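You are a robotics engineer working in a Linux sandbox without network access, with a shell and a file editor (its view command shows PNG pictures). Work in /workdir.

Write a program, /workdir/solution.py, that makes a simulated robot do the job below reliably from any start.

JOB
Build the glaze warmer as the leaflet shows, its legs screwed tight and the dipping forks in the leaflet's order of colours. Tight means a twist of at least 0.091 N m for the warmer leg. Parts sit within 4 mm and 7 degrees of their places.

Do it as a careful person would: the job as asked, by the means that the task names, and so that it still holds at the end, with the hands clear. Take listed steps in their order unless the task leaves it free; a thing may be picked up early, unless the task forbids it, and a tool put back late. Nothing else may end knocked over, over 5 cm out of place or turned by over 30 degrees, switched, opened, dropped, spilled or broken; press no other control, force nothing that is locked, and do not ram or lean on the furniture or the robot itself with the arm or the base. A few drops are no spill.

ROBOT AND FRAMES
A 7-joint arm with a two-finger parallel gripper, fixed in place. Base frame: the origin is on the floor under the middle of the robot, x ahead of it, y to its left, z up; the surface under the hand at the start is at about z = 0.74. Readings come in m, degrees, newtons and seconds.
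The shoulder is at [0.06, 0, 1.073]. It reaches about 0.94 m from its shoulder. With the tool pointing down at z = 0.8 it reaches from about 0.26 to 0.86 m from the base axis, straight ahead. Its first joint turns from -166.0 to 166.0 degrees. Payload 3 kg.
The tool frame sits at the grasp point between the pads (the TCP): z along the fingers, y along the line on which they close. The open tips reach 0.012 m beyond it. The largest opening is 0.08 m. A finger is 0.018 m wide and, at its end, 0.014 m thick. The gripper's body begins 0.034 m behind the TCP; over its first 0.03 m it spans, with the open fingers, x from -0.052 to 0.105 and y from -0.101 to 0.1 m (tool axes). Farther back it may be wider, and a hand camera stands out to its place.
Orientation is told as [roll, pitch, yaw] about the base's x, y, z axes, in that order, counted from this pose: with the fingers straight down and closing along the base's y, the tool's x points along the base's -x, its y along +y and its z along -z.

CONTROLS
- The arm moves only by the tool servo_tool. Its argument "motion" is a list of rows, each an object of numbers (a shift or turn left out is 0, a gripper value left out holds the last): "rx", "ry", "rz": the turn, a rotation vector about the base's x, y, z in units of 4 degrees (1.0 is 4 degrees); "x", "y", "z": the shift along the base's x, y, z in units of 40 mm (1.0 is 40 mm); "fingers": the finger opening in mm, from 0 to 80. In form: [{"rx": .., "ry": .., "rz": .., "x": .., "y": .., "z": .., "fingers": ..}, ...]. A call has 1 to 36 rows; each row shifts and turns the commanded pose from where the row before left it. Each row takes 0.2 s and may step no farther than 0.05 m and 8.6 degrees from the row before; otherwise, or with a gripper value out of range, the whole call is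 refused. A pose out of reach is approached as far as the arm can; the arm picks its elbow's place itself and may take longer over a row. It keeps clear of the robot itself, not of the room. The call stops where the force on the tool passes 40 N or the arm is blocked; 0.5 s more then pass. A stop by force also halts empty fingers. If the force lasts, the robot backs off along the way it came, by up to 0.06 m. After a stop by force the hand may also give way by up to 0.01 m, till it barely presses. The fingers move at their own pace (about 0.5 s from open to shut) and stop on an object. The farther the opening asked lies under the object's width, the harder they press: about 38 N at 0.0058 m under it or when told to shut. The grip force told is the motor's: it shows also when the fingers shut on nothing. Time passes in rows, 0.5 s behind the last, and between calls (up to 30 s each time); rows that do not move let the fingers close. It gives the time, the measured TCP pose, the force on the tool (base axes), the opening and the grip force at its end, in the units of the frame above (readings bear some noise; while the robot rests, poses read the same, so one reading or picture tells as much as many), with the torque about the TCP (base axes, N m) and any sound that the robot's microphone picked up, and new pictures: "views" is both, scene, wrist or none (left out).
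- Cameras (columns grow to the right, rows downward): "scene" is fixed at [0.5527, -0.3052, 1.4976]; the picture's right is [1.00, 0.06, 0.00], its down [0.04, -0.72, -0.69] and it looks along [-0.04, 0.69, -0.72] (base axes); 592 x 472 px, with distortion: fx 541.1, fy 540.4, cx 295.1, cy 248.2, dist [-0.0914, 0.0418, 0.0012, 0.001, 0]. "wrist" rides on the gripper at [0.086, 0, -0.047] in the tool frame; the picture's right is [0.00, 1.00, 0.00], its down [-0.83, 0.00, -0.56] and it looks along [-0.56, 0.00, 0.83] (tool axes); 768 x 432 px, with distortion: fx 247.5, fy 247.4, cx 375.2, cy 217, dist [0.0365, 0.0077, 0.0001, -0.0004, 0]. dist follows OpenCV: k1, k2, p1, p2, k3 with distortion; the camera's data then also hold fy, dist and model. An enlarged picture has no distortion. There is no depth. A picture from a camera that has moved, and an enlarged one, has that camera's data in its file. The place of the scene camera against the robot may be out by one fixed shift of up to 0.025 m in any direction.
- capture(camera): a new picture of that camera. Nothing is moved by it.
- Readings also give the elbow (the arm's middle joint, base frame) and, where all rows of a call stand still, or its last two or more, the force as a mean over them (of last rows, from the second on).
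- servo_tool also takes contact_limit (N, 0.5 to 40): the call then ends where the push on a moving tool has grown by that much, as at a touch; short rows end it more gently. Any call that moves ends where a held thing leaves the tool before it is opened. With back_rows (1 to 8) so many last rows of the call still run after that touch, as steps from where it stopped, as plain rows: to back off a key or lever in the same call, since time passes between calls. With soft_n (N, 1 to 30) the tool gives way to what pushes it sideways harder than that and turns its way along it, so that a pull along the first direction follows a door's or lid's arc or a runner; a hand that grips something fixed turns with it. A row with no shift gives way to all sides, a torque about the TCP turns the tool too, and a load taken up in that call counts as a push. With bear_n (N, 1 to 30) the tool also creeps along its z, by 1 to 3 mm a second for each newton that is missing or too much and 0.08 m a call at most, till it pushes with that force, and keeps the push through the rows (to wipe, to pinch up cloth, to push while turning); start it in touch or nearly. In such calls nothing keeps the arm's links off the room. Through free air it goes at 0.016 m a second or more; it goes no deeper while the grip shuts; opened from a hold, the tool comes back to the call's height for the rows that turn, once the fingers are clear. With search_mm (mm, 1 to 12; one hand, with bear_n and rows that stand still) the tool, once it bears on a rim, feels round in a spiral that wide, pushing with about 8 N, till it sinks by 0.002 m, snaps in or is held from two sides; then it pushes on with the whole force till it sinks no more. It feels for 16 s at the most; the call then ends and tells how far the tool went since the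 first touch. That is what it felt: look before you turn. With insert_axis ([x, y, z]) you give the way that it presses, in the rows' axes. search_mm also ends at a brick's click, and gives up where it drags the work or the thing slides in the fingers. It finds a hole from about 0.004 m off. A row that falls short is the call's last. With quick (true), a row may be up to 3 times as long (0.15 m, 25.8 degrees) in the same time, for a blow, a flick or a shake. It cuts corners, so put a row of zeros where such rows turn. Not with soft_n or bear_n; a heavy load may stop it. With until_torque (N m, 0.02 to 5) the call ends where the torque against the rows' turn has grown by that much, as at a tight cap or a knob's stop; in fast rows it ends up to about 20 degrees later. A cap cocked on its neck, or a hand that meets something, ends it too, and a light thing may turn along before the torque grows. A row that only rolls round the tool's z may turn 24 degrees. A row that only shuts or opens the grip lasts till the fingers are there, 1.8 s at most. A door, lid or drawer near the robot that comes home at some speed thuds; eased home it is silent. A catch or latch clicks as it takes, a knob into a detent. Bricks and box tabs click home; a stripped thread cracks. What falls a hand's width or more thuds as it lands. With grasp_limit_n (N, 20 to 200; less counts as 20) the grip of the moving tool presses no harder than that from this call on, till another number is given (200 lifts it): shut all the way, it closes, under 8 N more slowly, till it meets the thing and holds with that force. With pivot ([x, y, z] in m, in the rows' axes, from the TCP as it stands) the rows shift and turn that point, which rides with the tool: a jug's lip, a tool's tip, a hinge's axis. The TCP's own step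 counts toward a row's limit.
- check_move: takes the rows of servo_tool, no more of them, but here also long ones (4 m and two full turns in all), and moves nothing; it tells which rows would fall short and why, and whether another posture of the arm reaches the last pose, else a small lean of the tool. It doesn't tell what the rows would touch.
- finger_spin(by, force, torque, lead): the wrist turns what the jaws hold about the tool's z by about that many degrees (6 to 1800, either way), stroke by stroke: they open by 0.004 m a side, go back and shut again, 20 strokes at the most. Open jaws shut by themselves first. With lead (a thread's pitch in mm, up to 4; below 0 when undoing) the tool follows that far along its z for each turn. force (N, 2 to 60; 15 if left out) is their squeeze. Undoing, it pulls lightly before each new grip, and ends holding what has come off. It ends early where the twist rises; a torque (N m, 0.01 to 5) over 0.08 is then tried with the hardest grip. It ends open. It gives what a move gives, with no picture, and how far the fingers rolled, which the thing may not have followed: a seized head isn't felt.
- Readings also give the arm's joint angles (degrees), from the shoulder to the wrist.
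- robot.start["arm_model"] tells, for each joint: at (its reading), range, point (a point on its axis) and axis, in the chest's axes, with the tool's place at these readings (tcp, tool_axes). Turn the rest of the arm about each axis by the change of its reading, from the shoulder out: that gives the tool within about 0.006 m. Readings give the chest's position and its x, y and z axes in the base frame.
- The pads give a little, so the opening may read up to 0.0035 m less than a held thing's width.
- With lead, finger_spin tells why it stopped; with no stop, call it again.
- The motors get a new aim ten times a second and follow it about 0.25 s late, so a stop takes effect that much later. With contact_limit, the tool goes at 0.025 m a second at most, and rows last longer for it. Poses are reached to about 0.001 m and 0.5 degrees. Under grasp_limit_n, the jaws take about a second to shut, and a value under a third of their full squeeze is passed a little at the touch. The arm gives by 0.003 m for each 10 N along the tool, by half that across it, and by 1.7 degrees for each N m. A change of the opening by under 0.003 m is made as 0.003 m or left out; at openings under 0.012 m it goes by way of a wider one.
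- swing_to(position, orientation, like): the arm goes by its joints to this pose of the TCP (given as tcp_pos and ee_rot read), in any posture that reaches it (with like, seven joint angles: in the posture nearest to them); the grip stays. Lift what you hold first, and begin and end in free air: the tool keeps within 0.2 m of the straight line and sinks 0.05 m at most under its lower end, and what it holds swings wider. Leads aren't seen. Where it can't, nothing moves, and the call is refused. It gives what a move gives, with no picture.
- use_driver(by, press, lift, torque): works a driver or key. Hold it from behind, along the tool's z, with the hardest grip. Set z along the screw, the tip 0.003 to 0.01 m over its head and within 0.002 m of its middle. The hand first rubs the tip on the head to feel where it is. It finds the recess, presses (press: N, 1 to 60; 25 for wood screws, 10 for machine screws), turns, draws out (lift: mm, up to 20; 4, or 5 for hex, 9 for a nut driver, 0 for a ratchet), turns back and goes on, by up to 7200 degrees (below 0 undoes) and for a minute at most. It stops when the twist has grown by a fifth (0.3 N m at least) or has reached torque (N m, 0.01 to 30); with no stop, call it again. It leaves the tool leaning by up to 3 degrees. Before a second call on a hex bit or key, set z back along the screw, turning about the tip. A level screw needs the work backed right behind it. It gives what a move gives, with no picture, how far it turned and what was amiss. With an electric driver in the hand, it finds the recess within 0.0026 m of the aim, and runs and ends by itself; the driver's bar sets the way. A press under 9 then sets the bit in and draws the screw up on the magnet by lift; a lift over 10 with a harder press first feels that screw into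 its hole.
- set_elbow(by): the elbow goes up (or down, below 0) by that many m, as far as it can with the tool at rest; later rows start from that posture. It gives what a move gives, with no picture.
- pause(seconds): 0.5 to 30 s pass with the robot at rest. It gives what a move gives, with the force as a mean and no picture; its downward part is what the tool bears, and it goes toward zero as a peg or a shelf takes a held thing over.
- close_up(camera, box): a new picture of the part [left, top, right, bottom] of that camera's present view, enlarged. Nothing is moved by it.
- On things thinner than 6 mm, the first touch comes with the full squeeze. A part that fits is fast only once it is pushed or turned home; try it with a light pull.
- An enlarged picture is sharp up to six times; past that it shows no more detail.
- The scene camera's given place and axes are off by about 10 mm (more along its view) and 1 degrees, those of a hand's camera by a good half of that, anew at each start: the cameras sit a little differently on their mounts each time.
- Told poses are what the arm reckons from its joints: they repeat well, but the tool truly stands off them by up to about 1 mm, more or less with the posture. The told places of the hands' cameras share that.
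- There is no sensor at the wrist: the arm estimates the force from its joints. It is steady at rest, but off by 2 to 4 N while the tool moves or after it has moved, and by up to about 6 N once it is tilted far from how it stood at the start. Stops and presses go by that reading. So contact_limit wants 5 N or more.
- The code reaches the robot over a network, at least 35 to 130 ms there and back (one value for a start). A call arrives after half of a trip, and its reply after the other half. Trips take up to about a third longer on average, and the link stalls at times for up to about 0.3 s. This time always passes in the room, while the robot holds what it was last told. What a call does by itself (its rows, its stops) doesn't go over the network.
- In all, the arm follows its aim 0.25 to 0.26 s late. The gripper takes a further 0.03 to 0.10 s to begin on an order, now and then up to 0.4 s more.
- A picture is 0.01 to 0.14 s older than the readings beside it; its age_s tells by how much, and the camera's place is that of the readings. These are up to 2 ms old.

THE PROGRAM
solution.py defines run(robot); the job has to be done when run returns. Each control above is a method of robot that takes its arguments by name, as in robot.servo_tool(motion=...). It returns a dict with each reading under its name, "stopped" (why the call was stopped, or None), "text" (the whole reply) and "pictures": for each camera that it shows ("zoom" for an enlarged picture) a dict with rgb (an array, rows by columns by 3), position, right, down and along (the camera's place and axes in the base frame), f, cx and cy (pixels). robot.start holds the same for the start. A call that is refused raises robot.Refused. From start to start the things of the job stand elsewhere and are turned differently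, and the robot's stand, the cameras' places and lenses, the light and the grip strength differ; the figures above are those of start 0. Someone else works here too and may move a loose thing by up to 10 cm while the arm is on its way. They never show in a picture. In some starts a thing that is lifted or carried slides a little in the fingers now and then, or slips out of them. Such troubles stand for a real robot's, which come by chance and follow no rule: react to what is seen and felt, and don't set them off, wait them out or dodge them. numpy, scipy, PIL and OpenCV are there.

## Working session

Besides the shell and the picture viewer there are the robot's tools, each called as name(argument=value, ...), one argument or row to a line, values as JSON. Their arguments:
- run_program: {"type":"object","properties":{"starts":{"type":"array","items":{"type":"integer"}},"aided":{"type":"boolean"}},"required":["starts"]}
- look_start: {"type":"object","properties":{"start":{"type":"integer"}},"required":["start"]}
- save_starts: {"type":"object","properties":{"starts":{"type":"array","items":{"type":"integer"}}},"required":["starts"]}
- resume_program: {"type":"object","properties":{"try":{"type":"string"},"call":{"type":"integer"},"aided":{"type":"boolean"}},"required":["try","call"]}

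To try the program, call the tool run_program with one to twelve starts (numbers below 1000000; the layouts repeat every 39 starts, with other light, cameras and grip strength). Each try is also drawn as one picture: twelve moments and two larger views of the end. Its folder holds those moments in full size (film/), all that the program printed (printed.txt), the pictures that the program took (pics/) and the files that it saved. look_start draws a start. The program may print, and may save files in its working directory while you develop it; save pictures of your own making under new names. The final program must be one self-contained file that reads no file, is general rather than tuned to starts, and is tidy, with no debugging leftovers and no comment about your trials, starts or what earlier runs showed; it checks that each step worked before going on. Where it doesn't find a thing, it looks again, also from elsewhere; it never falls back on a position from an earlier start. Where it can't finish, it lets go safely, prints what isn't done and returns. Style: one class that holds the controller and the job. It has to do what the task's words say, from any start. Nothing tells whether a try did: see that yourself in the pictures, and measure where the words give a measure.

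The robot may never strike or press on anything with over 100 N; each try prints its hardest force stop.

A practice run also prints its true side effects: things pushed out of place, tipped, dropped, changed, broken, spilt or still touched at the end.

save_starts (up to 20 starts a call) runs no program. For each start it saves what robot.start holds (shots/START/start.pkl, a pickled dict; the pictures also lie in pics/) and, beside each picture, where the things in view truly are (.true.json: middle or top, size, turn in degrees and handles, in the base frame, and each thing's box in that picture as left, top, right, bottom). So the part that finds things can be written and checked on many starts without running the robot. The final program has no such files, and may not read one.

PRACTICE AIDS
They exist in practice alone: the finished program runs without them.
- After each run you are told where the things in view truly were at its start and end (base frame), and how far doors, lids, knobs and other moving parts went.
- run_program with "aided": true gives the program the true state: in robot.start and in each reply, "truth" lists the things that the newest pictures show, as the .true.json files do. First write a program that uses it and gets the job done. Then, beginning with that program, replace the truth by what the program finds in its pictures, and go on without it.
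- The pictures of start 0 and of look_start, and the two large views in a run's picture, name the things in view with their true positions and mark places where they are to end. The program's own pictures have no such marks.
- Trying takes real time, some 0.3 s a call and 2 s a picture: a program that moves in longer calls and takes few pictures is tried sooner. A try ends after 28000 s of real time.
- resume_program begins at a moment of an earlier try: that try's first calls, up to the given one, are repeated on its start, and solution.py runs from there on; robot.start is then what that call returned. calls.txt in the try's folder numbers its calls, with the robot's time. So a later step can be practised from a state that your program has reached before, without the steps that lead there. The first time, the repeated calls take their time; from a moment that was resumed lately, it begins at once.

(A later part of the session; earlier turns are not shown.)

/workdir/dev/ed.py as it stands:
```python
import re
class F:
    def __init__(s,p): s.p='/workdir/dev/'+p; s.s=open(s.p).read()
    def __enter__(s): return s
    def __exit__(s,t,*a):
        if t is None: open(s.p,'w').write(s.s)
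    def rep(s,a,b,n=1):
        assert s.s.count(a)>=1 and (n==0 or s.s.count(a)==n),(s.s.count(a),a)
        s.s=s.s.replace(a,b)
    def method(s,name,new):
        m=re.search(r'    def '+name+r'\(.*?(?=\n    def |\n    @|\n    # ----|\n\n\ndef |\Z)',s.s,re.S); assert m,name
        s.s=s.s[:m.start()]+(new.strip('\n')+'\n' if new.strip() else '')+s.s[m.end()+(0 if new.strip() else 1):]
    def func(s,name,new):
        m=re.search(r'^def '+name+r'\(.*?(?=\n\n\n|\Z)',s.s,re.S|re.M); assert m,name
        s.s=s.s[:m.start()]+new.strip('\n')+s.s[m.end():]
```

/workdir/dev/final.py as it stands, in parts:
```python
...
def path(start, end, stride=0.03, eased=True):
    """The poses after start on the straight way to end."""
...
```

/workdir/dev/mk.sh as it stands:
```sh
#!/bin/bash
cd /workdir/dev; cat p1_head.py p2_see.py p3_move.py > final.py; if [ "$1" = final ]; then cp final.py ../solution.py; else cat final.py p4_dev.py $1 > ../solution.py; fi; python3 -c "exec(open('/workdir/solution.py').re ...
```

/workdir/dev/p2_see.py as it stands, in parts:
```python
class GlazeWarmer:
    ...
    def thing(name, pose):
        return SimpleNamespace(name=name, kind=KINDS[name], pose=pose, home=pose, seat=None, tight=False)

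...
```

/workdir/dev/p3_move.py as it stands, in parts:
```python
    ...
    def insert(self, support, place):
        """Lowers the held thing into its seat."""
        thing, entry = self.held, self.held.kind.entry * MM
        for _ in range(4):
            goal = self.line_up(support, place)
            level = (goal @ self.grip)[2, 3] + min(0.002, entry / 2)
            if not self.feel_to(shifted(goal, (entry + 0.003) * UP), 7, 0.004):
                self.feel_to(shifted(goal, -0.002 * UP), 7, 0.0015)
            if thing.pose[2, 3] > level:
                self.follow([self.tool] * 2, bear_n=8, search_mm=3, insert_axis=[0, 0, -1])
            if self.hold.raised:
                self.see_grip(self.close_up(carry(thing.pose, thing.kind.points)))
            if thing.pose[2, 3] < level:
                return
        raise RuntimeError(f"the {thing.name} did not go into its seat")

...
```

```bash
cd /workdir/runs; awk '/#147 /,/#192 /' 035_start130/log.txt | cut -c1-210; ls 035_start130/*.jpg | sed -n 5,22p | xargs -n1 basename | tr '\n' ' '
```

```text
   #147 t510 servo_tool 3 {} -> [451.7 487.4 879.1] [0.0, 0.3, 111.1] F[2.0, 1.1, 1.0] T[-0.07, 0.23, 0.14] w22.3
   #148 close_up {'camera': 'wrist', 'box': [262, 150, 483, 274]}
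  CONFIRM leg share 1.00 off [-0.27  0.14 -0.53] lean 0.2 dyaw 0.0 misfit 0.8
FIT leg real 356s
  plan leg 1 pick [80. -0.  0.] put [75.64 -0.    0.  ] at z 52 odd 0.0 w 16
  take leg at [214.6 585.7 758.8] yaw 0.0 lean 0.0
   #149 t513 servo_tool 10 {} -> [213.8 585.8 875.7] [-0.1, 0.2, 80.3] F[2.3, -0.4, 1.7] T[0.12, 0.36, 0.19] w26.3
   #150 close_up {'camera': 'wrist', 'box': [250, 152, 493, 289]}
  settle leg share 0.98 shift [-0.34 -0.18  0.03]
   #151 t514 servo_tool 1 {} -> [213.9 585.1 857.8] [-0.1, -0.4, 79.8] F[2.1, 0.8, 1.7] T[0.04, 0.21, 0.11] w26.3
   #152 t517 servo_tool 12 {'contact_limit': 8} -> [214.5 585.4 811. ] [0.2, 0.0, 80.2] F[3.9, 1.1, 1.7] T[0.0, 0.37, 0.2] w26.3
   #153 t518 servo_tool 1 {} -> [214.4 584.6 810.9] [0.2, 0.0, 80.2] F[2.7, 1.8, 2.4] T[-0.01, 0.31, 0.12] w15.5
   #154 t519 servo_tool 4 {} -> [215.  584.8 822.2] [0.2, 0.0, 80.2] F[2.5, 1.2, 0.2] T[-0.09, 0.34, 0.16] w15.1
   #155 t520 servo_tool 1 {} -> [214.4 585.1 833. ] [0.2, 0.0, 80.2] F[1.4, -0.5, 0.3] T[0.16, 0.27, 0.18] w15.1
   #156 close_up {'camera': 'wrist', 'box': [155, 187, 590, 432]}
!!leg slid [ 1. -0. 10.] [-0.  0.  0.] sh0.96 lift 12 way 1
  grip share 0.96 [ 0.3  -0.47 62.32] axis [-0.26 -0.44]
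  took True
   #157 t523 servo_tool 13 {} -> [391.3 425.  843.5] [-0.5, -0.1, 131.8] F[2.1, 3.0, 3.2] T[-0.2, 0.13, 0.18] w5.0
   #158 close_up {'camera': 'wrist', 'box': [133, 134, 614, 405]}
!!leg slid [-11.  -0. -11.] [ -0. -11.   0.] sh0.49 lift 33 way 228
  grip share 0.49 [-10.73  -0.57  51.69] axis [10.92 -0.66]
  support base n 86 share 1.00 shift [-0.14 -0.43 -0.1 ] dyaw 0.03; held-seat [-7.17  8.82 30.06] lean 11.09
   #159 t525 servo_tool 3 {} -> [393.6 425.2 842. ] [-0.8, 10.7, 132.1] F[4.3, -2.5, 18.3] T[0.04, 0.55, 0.17] w5.0
   #160 close_up {'camera': 'wrist', 'box': [136, 160, 620, 432]}
!!leg slid [-4.  1. 21.] [-0.  0.  0.] sh0.48 lift 9 way 240
  grip share 0.48 [-14.28   0.17  72.36] axis [10.84 -0.81]
  support base n 71 share 1.00 shift [ 0.36 -0.05 -0.03] dyaw 0.01; held-seat [1.45 1.32 6.41] lean 0.21
   #161 t526 servo_tool 1 {} -> [390.  422.6 845.8] [-0.5, 11.0, 132.1] F[4.3, 3.1, -0.7] T[-0.33, 0.42, 0.0] w5.0
   #162 close_up {'camera': 'wrist', 'box': [191, 161, 549, 362]}
!!leg slid [-12.  -1.  -2.] [  1. -10.  -0.] sh0.78 lift 13 way 228
  grip share 0.78 [-26.03  -0.56  69.86] axis [20.41 -0.29]
  support base n 79 share 1.00 shift [ 0.02 -0.03 -0.18] dyaw 0.02; held-seat [-9.71  7.6  10.58] lean 9.87
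   #163 t528 servo_tool 2 {} -> [392.  423.9 856.2] [-0.4, 21.1, 131.7] F[3.1, 0.5, -0.6] T[-0.17, 0.39, -0.04] w5.0 J[ 31  24  26 124 -42  49 -44]
   #164 close_up {'camera': 'wrist', 'box': [212, 181, 535, 363]}
  grip share 0.83 [-25.77  -0.51  69.36] axis [20.3  -0.36]
  support base n 68 share 1.00 shift [-0.12  0.09 -0.16] dyaw 0.04; held-seat [ 1.09 -1.08 20.51] lean 0.35
  goal [390.91 424.98 835.69]
   #165 t530 servo_tool 4 {'contact_limit': 7} -> [391.  425.7 844.4] [-0.4, 21.0, 131.7] F[3.0, 0.0, 2.4] T[-0.12, 0.56, 0.29] w5.0 J[ 31  25  26 123 -44  48 -43] STOP stopped in row 4: the force on the tool c
   #166 t547 servo_tool 2 {'bear_n': 8, 'search_mm': 3, 'insert_axis': [0, 0, -1]} -> [392.7 424.5 843.3] [-0.6, 20.8, 131.8] F[1.4, 0.3, 7.1] T[-0.05, 0.25, 0.24] w4.7 J[ 31  25  26 123 -44  48 -43]
      TEXT mean force: [3.04, -0.07, 8.2] | the tool went since the first touch: [0.0012, -0.0012, -0.0009]
   #167 t548 servo_tool 3 {} -> [390.6 423.6 851.4] [-0.4, 20.9, 131.9] F[3.3, -0.2, 0.4] T[-0.04, 0.46, 0.07] w5.0 J[ 31  24  26 124 -43  48 -44]
   #168 close_up {'camera': 'wrist', 'box': [209, 181, 534, 364]}
  grip share 0.92 [-25.47  -0.77  70.85] axis [20.26 -0.48]
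  support base n 60 share 1.00 shift [ 0.29 -0.06 -0.11] dyaw -0.04; held-seat [-0.02 -1.56 14.36] lean 0.22
  goal [390.62 425.16 837.04]
   #169 t550 servo_tool 3 {'contact_limit': 7} -> [390.9 424.8 843.7] [-0.4, 20.9, 131.9] F[2.9, 0.3, 3.8] T[-0.22, 0.37, 0.13] w5.0 J[ 31  25  26 123 -44  48 -43]
   #170 t551 servo_tool 6 {'contact_limit': 7} -> [391.3 425.8 843.8] [-0.5, 21.1, 131.8] F[3.6, 1.4, 3.7] T[-0.28, 0.55, 0.06] w5.0 J[ 31  25  26 123 -44  48 -43] STOP stopped in row 4: the force on the tool c
   #171 t568 servo_tool 2 {'bear_n': 8, 'search_mm': 3, 'insert_axis': [0, 0, -1]} -> [389.4 424.4 842.2] [-0.4, 21.0, 131.8] F[2.5, 3.4, 10.4] T[-0.13, 0.33, 0.06] w5.0 J[ 31  25  26 124 -44  48 -42]
      TEXT mean force: [3.07, 0.43, 7.47] | the tool went since the first touch: [-0.0019, -0.0007, -0.0016]
   #172 t569 servo_tool 3 {} -> [390.7 423.4 851.7] [-0.4, 21.0, 131.9] F[3.4, 1.2, -0.8] T[-0.22, 0.32, 0.04] w5.0 J[ 31  24  26 124 -43  48 -44]
   #173 close_up {'camera': 'wrist', 'box': [213, 181, 530, 359]}
!!leg slid [ 0. -1.  0.] [1. 0. 0.] sh0.66 lift 17 way 242
  grip share 0.66 [-25.04  -1.35  71.17] axis [20.21  0.21]
  support base n 62 share 0.98 shift [-0.56 -1.72 -0.17] dyaw 0.37; held-seat [ 1.5  -0.13 14.59] lean 0.68
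  goal [389.2  423.53 837.11]
   #174 t571 servo_tool 3 {'contact_limit': 7} -> [390.  423.4 844.5] [-0.4, 21.0, 131.9] F[3.0, 0.6, 3.0] T[-0.16, 0.46, 0.0] w5.0 J[ 31  25  26 124 -44  48 -43]
   #175 t572 servo_tool 7 {'contact_limit': 7} -> [390.2 423.9 844.5] [-0.4, 20.9, 131.9] F[3.9, 0.0, 3.0] T[-0.07, 0.6, 0.08] w5.0 J[ 31  25  26 124 -44  48 -43] STOP stopped in row 4: the force on the tool ch
   #176 t590 servo_tool 2 {'bear_n': 8, 'search_mm': 3, 'insert_axis': [0, 0, -1]} -> [388.  423.2 841.5] [-0.5, 20.9, 131.2] F[3.4, -0.2, 8.3] T[-0.08, 0.26, -0.02] w5.0 J[ 32  25  25 124 -44  48 -42]
      TEXT mean force: [2.96, 1.25, 7.44] | the tool went since the first touch: [-0.0024, -0.0003, -0.0028]
   #177 t591 servo_tool 3 {} -> [389.1 423.2 852.8] [0.5, 20.3, 133.0] F[4.1, 1.5, -1.0] T[-0.11, 0.3, -0.14] w5.0 J[ 30  24  26 124 -42  48 -45]
   #178 close_up {'camera': 'wrist', 'box': [208, 176, 531, 358]}
!!leg slid [-3. -1.  8.] [ 0. -0. -0.] sh0.72 lift 10 way 240
  grip share 0.72 [-27.69  -1.97  79.11] axis [20.28  0.65]
  support base n 63 share 1.00 shift [-0.61 -1.07 -0.14] dyaw 0.27; held-seat [-0.33  0.87  7.26] lean 0.47
  goal [389.43 422.33 845.54]
   #179 t592 servo_tool 1 {'contact_limit': 7} -> [389.8 422.1 851.1] [0.4, 20.3, 133.0] F[3.4, 1.6, -1.2] T[-0.2, 0.17, -0.14] w5.0 J[ 30  24  26 124 -42  48 -45]
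   #180 t594 servo_tool 6 {'contact_limit': 7} -> [388.8 422.8 844.1] [0.4, 20.4, 133.1] F[3.6, 0.5, 0.0] T[-0.13, 0.33, -0.16] w5.0 J[ 31  25  26 124 -43  48 -44]
   #181 t595 servo_tool 1 {} -> [388.9 422.7 844.2] [0.4, 20.3, 133.0] F[3.4, 0.4, 0.8] T[-0.15, 0.3, -0.15] w25.9 J[ 31  25  26 124 -43  48 -45]
   #182 t597 servo_tool 7 {} -> [391.7 422.4 869.1] [0.1, 0.3, 131.9] F[1.3, -0.3, 2.5] T[0.21, 0.26, 0.13] w25.9
   #183 close_up {'camera': 'wrist', 'box': [241, 157, 507, 307]}
  settle leg share 1.00 shift [-0.21  0.1  -0.05]
   #184 t598 servo_tool 1 {} -> [391.  422.4 858.5] [0.0, -0.3, 131.9] F[4.8, -0.1, 1.5] T[-0.13, 0.45, 0.16] w25.9
   #185 t601 servo_tool 12 {'contact_limit': 8} -> [391.  421.9 814.2] [-0.2, 0.1, 131.9] F[1.6, 1.1, 4.0] T[-0.08, 0.25, 0.28] w25.9
   #186 t608 finger_spin 0 {'by': 150, 'force': 15, 'torque': 0.1365, 'lead': 1.0} -> [389.8 422.9 813.9] [-0.2, -0.1, -18.1] F[3.2, -0.1, 1.8] T[0.15, 0.39, 0.3] w25.6
      TEXT mean force: [3.12, -0.16, 1.78] | fingers rolled: 150.0 | strokes: 2
   #187 t615 servo_tool 30 {} -> [390.1 423.3 813.6] [0.2, 0.1, 131.9] F[1.9, 0.2, 1.6] T[0.05, 0.41, 0.27] w25.6
   #188 t623 finger_spin 0 {'by': 150, 'force': 15, 'torque': 0.1365, 'lead': 1.0} -> [390.5 422.6 813.5] [0.0, 0.2, -17.9] F[3.6, 1.8, 1.6] T[-0.07, 0.41, 0.25] w25.2
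      TEXT mean force: [3.58, 1.65, 1.6] | fingers rolled: 150.0 | strokes: 2
   #189 t629 servo_tool 30 {} -> [391.5 422.6 813.7] [0.0, -0.1, 131.5] F[1.9, 1.4, 2.4] T[-0.26, 0.14, 0.24] w25.2
   #190 t638 finger_spin 0 {'by': 150, 'force': 15, 'torque': 0.1365, 'lead': 1.0} -> [390.6 422.6 813.4] [0.0, -0.1, -18.2] F[3.6, -0.8, 2.5] T[0.04, 0.48, 0.09] w25.2
      TEXT mean force: [3.46, -0.7, 2.46] | fingers rolled: 150.0 | strokes: 2
   #191 t644 servo_tool 31 {} -> [390.7 422.6 813.2] [0.3, 0.0, 131.5] F[2.7, -1.1, 1.7] T[0.11, 0.37, 0.22] w25.2
   #192 t652 finger_spin 0 {'by': 150, 'force': 15, 'torque': 0.1365, 'lead': 1.0} -> [391.1 422.5 812.9] [0.0, 0.0, -18.2] F[3.4, 1.6, 3.3] T[-0.11, 0.41, 0.1] w25.2
o128_leg.jpg o156_slid.jpg o158_leg.jpg o158_slid.jpg o160_leg.jpg o160_slid.jpg o162_leg.jpg o162_slid.jpg o164_leg.jpg o168_leg.jpg o173_leg.jpg o173_slid.jpg o178_leg.jpg o178_slid.jpg o213_holder.jpg o229_tealight.jpg o231_tealight.jpg o247_screen.jpg 
```

```bash
cd /workdir/runs; for f in 035_start130 030_start93 030_start96 021_start20; do echo == $f; grep -m1 -B9 -A14 '!!leg slipped' $f/log.txt | grep -v "TEXT\|close_up\|settle_rod" | cut -c1-290 | sed 's/F\[.*\] T\[.*\] w/w/' ; done; echo; grep -B9 -A3 -m1 '!!leg is not where' 030_start102/log.txt | cut -c1-200
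```

```text
== 035_start130
   #29 t64 servo_tool 1 {} -> [310.  490.1 857.2] [0.1, 0.0, 110.1] w25.9
   #30 t66 servo_tool 12 {'contact_limit': 8} -> [310.2 489.9 810.9] [0.1, 0.1, 110.0] w25.9
   #31 t68 servo_tool 1 {} -> [310.1 489.9 810.9] [0.1, 0.0, 110.0] w15.5
   #32 t69 servo_tool 4 {} -> [310.6 489.5 822.1] [0.1, 0.1, 110.0] w15.5
   #33 t70 servo_tool 1 {} -> [310.2 489.8 833.6] [0.1, 0.1, 110.0] w15.5
  grip share 0.94 [-0.96 -0.69 51.87] axis [-0.04 -0.08]
  took True
   #35 t72 servo_tool 9 {} -> [516.  425.3 832.6] [-0.3, -0.1, 122.8] w0.0 STOP stopped in row 9: the held thing left the tool; the commanded pose is now the measured one
!!leg slipped out of the fingers (lift 22 way 216)
Trying again, as the leg slipped out of the fingers.
   #36 t73 servo_tool 1 {} -> [515.8 425.5 832.6] [-0.4, -0.1, 122.8] w7.9
   #37 t74 servo_tool 4 {} -> [515.9 425.3 949.1] [-0.4, -0.1, 122.8] w7.9
!!track_base from [454.8 426.4 764.9] yaw -44.7 lean 0.0
   #38 t76 servo_tool 4 {} -> [ 515.8  425.5 1060.4] [-0.4, -0.2, 122.8] w7.9
   #39 t80 servo_tool 18 {} -> [ 474.7  368.1 1059.9] [0.1, 20.3, 45.5] w79.9 J[15 16 30 99 -8 88  2]
!!base [455.  426.1 764.9] yaw -44.7 lean 0.0
   #41 t82 servo_tool 5 {} -> [ 473.6  387.3 1029.7] [-0.2, 9.9, 42.9] w79.9
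   #43 t83 servo_tool 1 {} -> [ 473.9  387.1 1045.8] [-0.2, 9.9, 42.9] w79.9
   #44 t87 servo_tool 16 {} -> [ 542.2  366.1 1047.3] [0.1, 10.2, 113.0] w79.9
== 030_start93
   #109 t373 servo_tool 1 {} -> [142.6 519.9 857.8] [-0.2, 0.3, 110.1] w26.2
   #110 t376 servo_tool 12 {'contact_limit': 8} -> [143.8 519.7 809.5] [0.3, -0.2, 110.1] w26.2
   #111 t377 servo_tool 1 {} -> [143.8 519.7 809.7] [0.3, -0.2, 110.1] w15.6
   #112 t378 servo_tool 4 {} -> [143.2 519.4 821. ] [0.3, -0.2, 110.1] w15.6
   #113 t379 servo_tool 1 {} -> [143.2 519.1 832. ] [0.3, -0.1, 110.1] w15.6
  grip share 0.96 [-0.52 -0.44 50.67] axis [-0.01  0.06]
  took True
   #115 t382 servo_tool 9 {} -> [348.7 449.4 832.1] [0.0, -0.2, 137.3] w0.0 STOP stopped in row 9: the held thing left the tool; the commanded pose is now the measured one
!!leg slipped out of the fingers (lift 23 way 217)
Trying again, as the leg slipped out of the fingers.
   #116 t383 servo_tool 1 {} -> [348.6 449.5 832.1] [0.0, -0.2, 137.3] w8.2
   #117 t385 servo_tool 4 {} -> [349.  449.1 947.4] [-0.1, -0.2, 137.3] w8.2
!!track_base from [348.2 388.6 764.7] yaw -45.3 lean 0.0
   #118 t386 servo_tool 4 {} -> [ 348.6  449.6 1060.6] [-0.1, -0.2, 137.3] w8.2
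   #119 t391 servo_tool 20 {} -> [ 367.5  329.5 1060. ] [0.3, 20.1, 44.9] w79.9 J[ -6  -6  51 122   5  82  -2]
!!base [348.2 387.9 764.7] yaw -45.1 lean 0.0
   #121 t393 servo_tool 7 {} -> [316.7 401.3 988.2] [-0.1, 10.2, 57.0] w79.9
  detect_rod leg []
   #123 t394 servo_tool 1 {} -> [ 317.2  401.  1006.9] [0.0, 9.8, 57.0] w79.9
   #124 t398 servo_tool 17 {} -> [ 388.6  398.2 1007.3] [-0.2, 10.0, 127.4] w79.9
== 030_start96
   #59 t195 servo_tool 1 {} -> [242.9 476.5 857. ] [-0.1, 0.0, 99.9] w26.3
   #60 t198 servo_tool 12 {'contact_limit': 8} -> [242.8 477.3 810.2] [-0.1, 0.0, 99.9] w26.3
   #61 t199 servo_tool 1 {} -> [242.8 477.3 810.5] [0.2, 0.0, 99.9] w15.5
   #62 t200 servo_tool 4 {} -> [242.9 477.2 822.2] [0.2, 0.0, 99.9] w15.5
   #63 t201 servo_tool 1 {} -> [243.2 476.3 832.8] [0.2, 0.0, 99.9] w15.5
  grip share 0.98 [ 0.47  1.66 52.12] axis [-0.03  0.  ]
  took True
   #65 t204 servo_tool 9 {} -> [414.7 315.7 832.5] [-0.2, -0.2, 121.5] w0.0 STOP stopped in row 9: the held thing left the tool; the commanded pose is now the measured one
!!leg slipped out of the fingers (lift 22 way 235)
Trying again, as the leg slipped out of the fingers.
   #66 t204 servo_tool 1 {} -> [414.4 315.8 832.3] [-0.2, -0.1, 121.5] w8.0
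   #67 t206 servo_tool 4 {} -> [414.  316.  948.5] [-0.2, -0.2, 121.5] w8.0
!!track_base from [414.9 374.5 764.2] yaw -46.7 lean 0.0
   #68 t207 servo_tool 4 {} -> [ 415.   316.1 1059.5] [-0.2, -0.2, 121.5] w8.0
   #69 t211 servo_tool 18 {} -> [ 432.6  315.8 1059.2] [0.0, 19.9, 43.2] w79.9
!!base [414.8 374.7 764.2] yaw -46.6 lean 0.0
   #71 t214 servo_tool 6 {} -> [370.2 275.6 988.1] [0.1, 10.3, 41.6] w79.9
  detect_rod leg []
   #73 t215 servo_tool 1 {} -> [ 369.8  275.8 1007.2] [0.1, 10.1, 41.6] w79.9
   #74 t219 servo_tool 17 {} -> [ 438.5  253.8 1006.1] [0.0, 10.0, 111.6] w79.9
== 021_start20
   #29 t71 servo_tool 1 {} -> [243.9 431.4 857.7] [0.3, -0.3, 100.4] w25.9
   #30 t74 servo_tool 12 {'contact_limit': 8} -> [243.7 431.4 810.7] [-0.1, 0.1, 99.9] w25.9
   #31 t76 servo_tool 1 {} -> [243.7 431.4 810.8] [-0.1, 0.0, 99.9] w15.5
   #32 t77 servo_tool 4 {} -> [243.4 431.6 822.7] [-0.1, 0.1, 99.9] w15.5
   #33 t78 servo_tool 1 {} -> [243.6 431.6 832.1] [-0.1, 0.0, 99.9] w15.5
  grip share 1.00 [ 0.26 -0.23 51.54] axis [ 0.1  -0.37]
  took True
   #35 t80 servo_tool 9 {} -> [444.4 361.9 832.1] [-0.4, 0.1, 122.9] w0.0 STOP stopped in row 8: the held thing left the tool; the commanded pose is now the measured one
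!!leg slipped out of the fingers (lift 22 way 213)
Trying again, as the leg slipped out of the fingers.
   #36 t82 servo_tool 1 {} -> [444.1 362.2 832.2] [-0.5, 0.2, 123.0] w7.9
   #37 t83 servo_tool 4 {} -> [443.7 361.5 948.5] [-0.5, 0.2, 122.9] w7.9
!!track_base from [385.1 363.1 764.6] yaw -46.1 lean 0.0
   #38 t84 servo_tool 4 {} -> [ 443.9  362.1 1050.7] [-0.5, 0.2, 123.0] w7.9
   #39 t88 servo_tool 17 {} -> [ 367.   269.1 1050.1] [0.0, 9.8, 43.9] w79.9
!!base [384.8 363.5 764.6] yaw -46.1 lean 0.0
   #41 t91 servo_tool 6 {} -> [402.7 322.6 989. ] [0.3, 10.2, 43.2] w79.9
  detect leg ['[321.2 443.5 758.7] yaw 0.0 lean 0.0']
  plan leg pick [60.  0.  0.] put [43.92  0.    0.  ] w 0.016
  take leg at [321.2 443.5 758.7] yaw 0.0 lean 0.0
   #43 t94 servo_tool 9 {} -> [321.1 443.8 875. ] [-0.2, 0.1, 59.9] w26.3

  grip share 0.48 [-0.09  0.84 68.25] axis [0.01 0.46]
  support base n 107 share 1.00 shift [ 0.08 -0.19  0.05] dyaw -0.06; held-seat [-1.7  -0.87  1.9 ] lean 0.31
  goal [355.7  399.17 831.4 ]
   #68 t207 servo_tool 2 {'contact_limit': 7} -> [354.9 399.2 837.6] [0.5, -0.3, 133.2] F[-1.4, 2.4, -2.2] T[-0.19, -0.21, -0.06] w14.9
   #69 t209 servo_tool 6 {'contact_limit': 7} -> [356.2 398.9 832.2] [0.5, -0.3, 133.2] F[-2.1, 2.2, -1.8] T[-0.17, -0.3, 0.05] w14.9 STOP stopped in row 6: the force on the tool changed by as much as
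   #70 t210 servo_tool 1 {} -> [356.3 398.9 832.3] [0.5, -0.3, 133.2] F[-2.0, 2.1, -0.8] T[-0.16, -0.29, 0.04] w25.7
   #71 t212 servo_tool 4 {} -> [353.9 399.1 870.4] [0.1, 0.0, 133.7] F[0.3, 1.3, -1.1] T[-0.08, -0.05, -0.08] w25.7
   #72 close_up {'camera': 'wrist', 'box': [247, 173, 502, 316]}
  settle leg share 0.32 shift [ 8.45 -5.36 -0.21]
!!leg is not where it was (lift 3 way 236)
Trying again, as the leg is not where it was.
   #73 t213 servo_tool 1 {} -> [353.9 399.1 870.3] [0.1, 0.0, 133.7] F[0.3, 1.2, -1.1] T[-0.07, -0.04, -0.07] w33.7
   #74 t214 servo_tool 3 {} -> [353.6 399.  949.6] [0.1, 0.0, 133.7] F[-0.4, 1.6, -2.3] T[-0.04, -0.12, -0.1] w33.7
```

```bash
cd /workdir/dev; cat > /tmp/e.py <<'EOF'
import sys; sys.path.insert(0,'/workdir/dev')
from ed import F
with F('p3_move.py') as f:
    f.rep("            level = (goal @ self.grip)[2, 3] + min(0.002, entry / 2)\n","            level = (goal @ self.grip)[2, 3]\n")
    f.rep("            if thing.pose[2, 3] > level:\n","            if thing.pose[2, 3] > level + min(0.002, entry / 2):\n")
    f.rep("            if thing.pose[2, 3] < level:\n","            if thing.pose[2, 3] < level + min(0.003, entry / 2):\n")
    f.rep('''        """Lowers the held thing into its seat."""''','''        """Lowers the held thing into its seat, feeling round for it where the thing bears on a rim."""''')
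EOF
python3 /tmp/e.py; ./mk.sh; mkdir -p bak8; cp p[1-4]_*.py bak8/
```

```text
1752 ../solution.py
```

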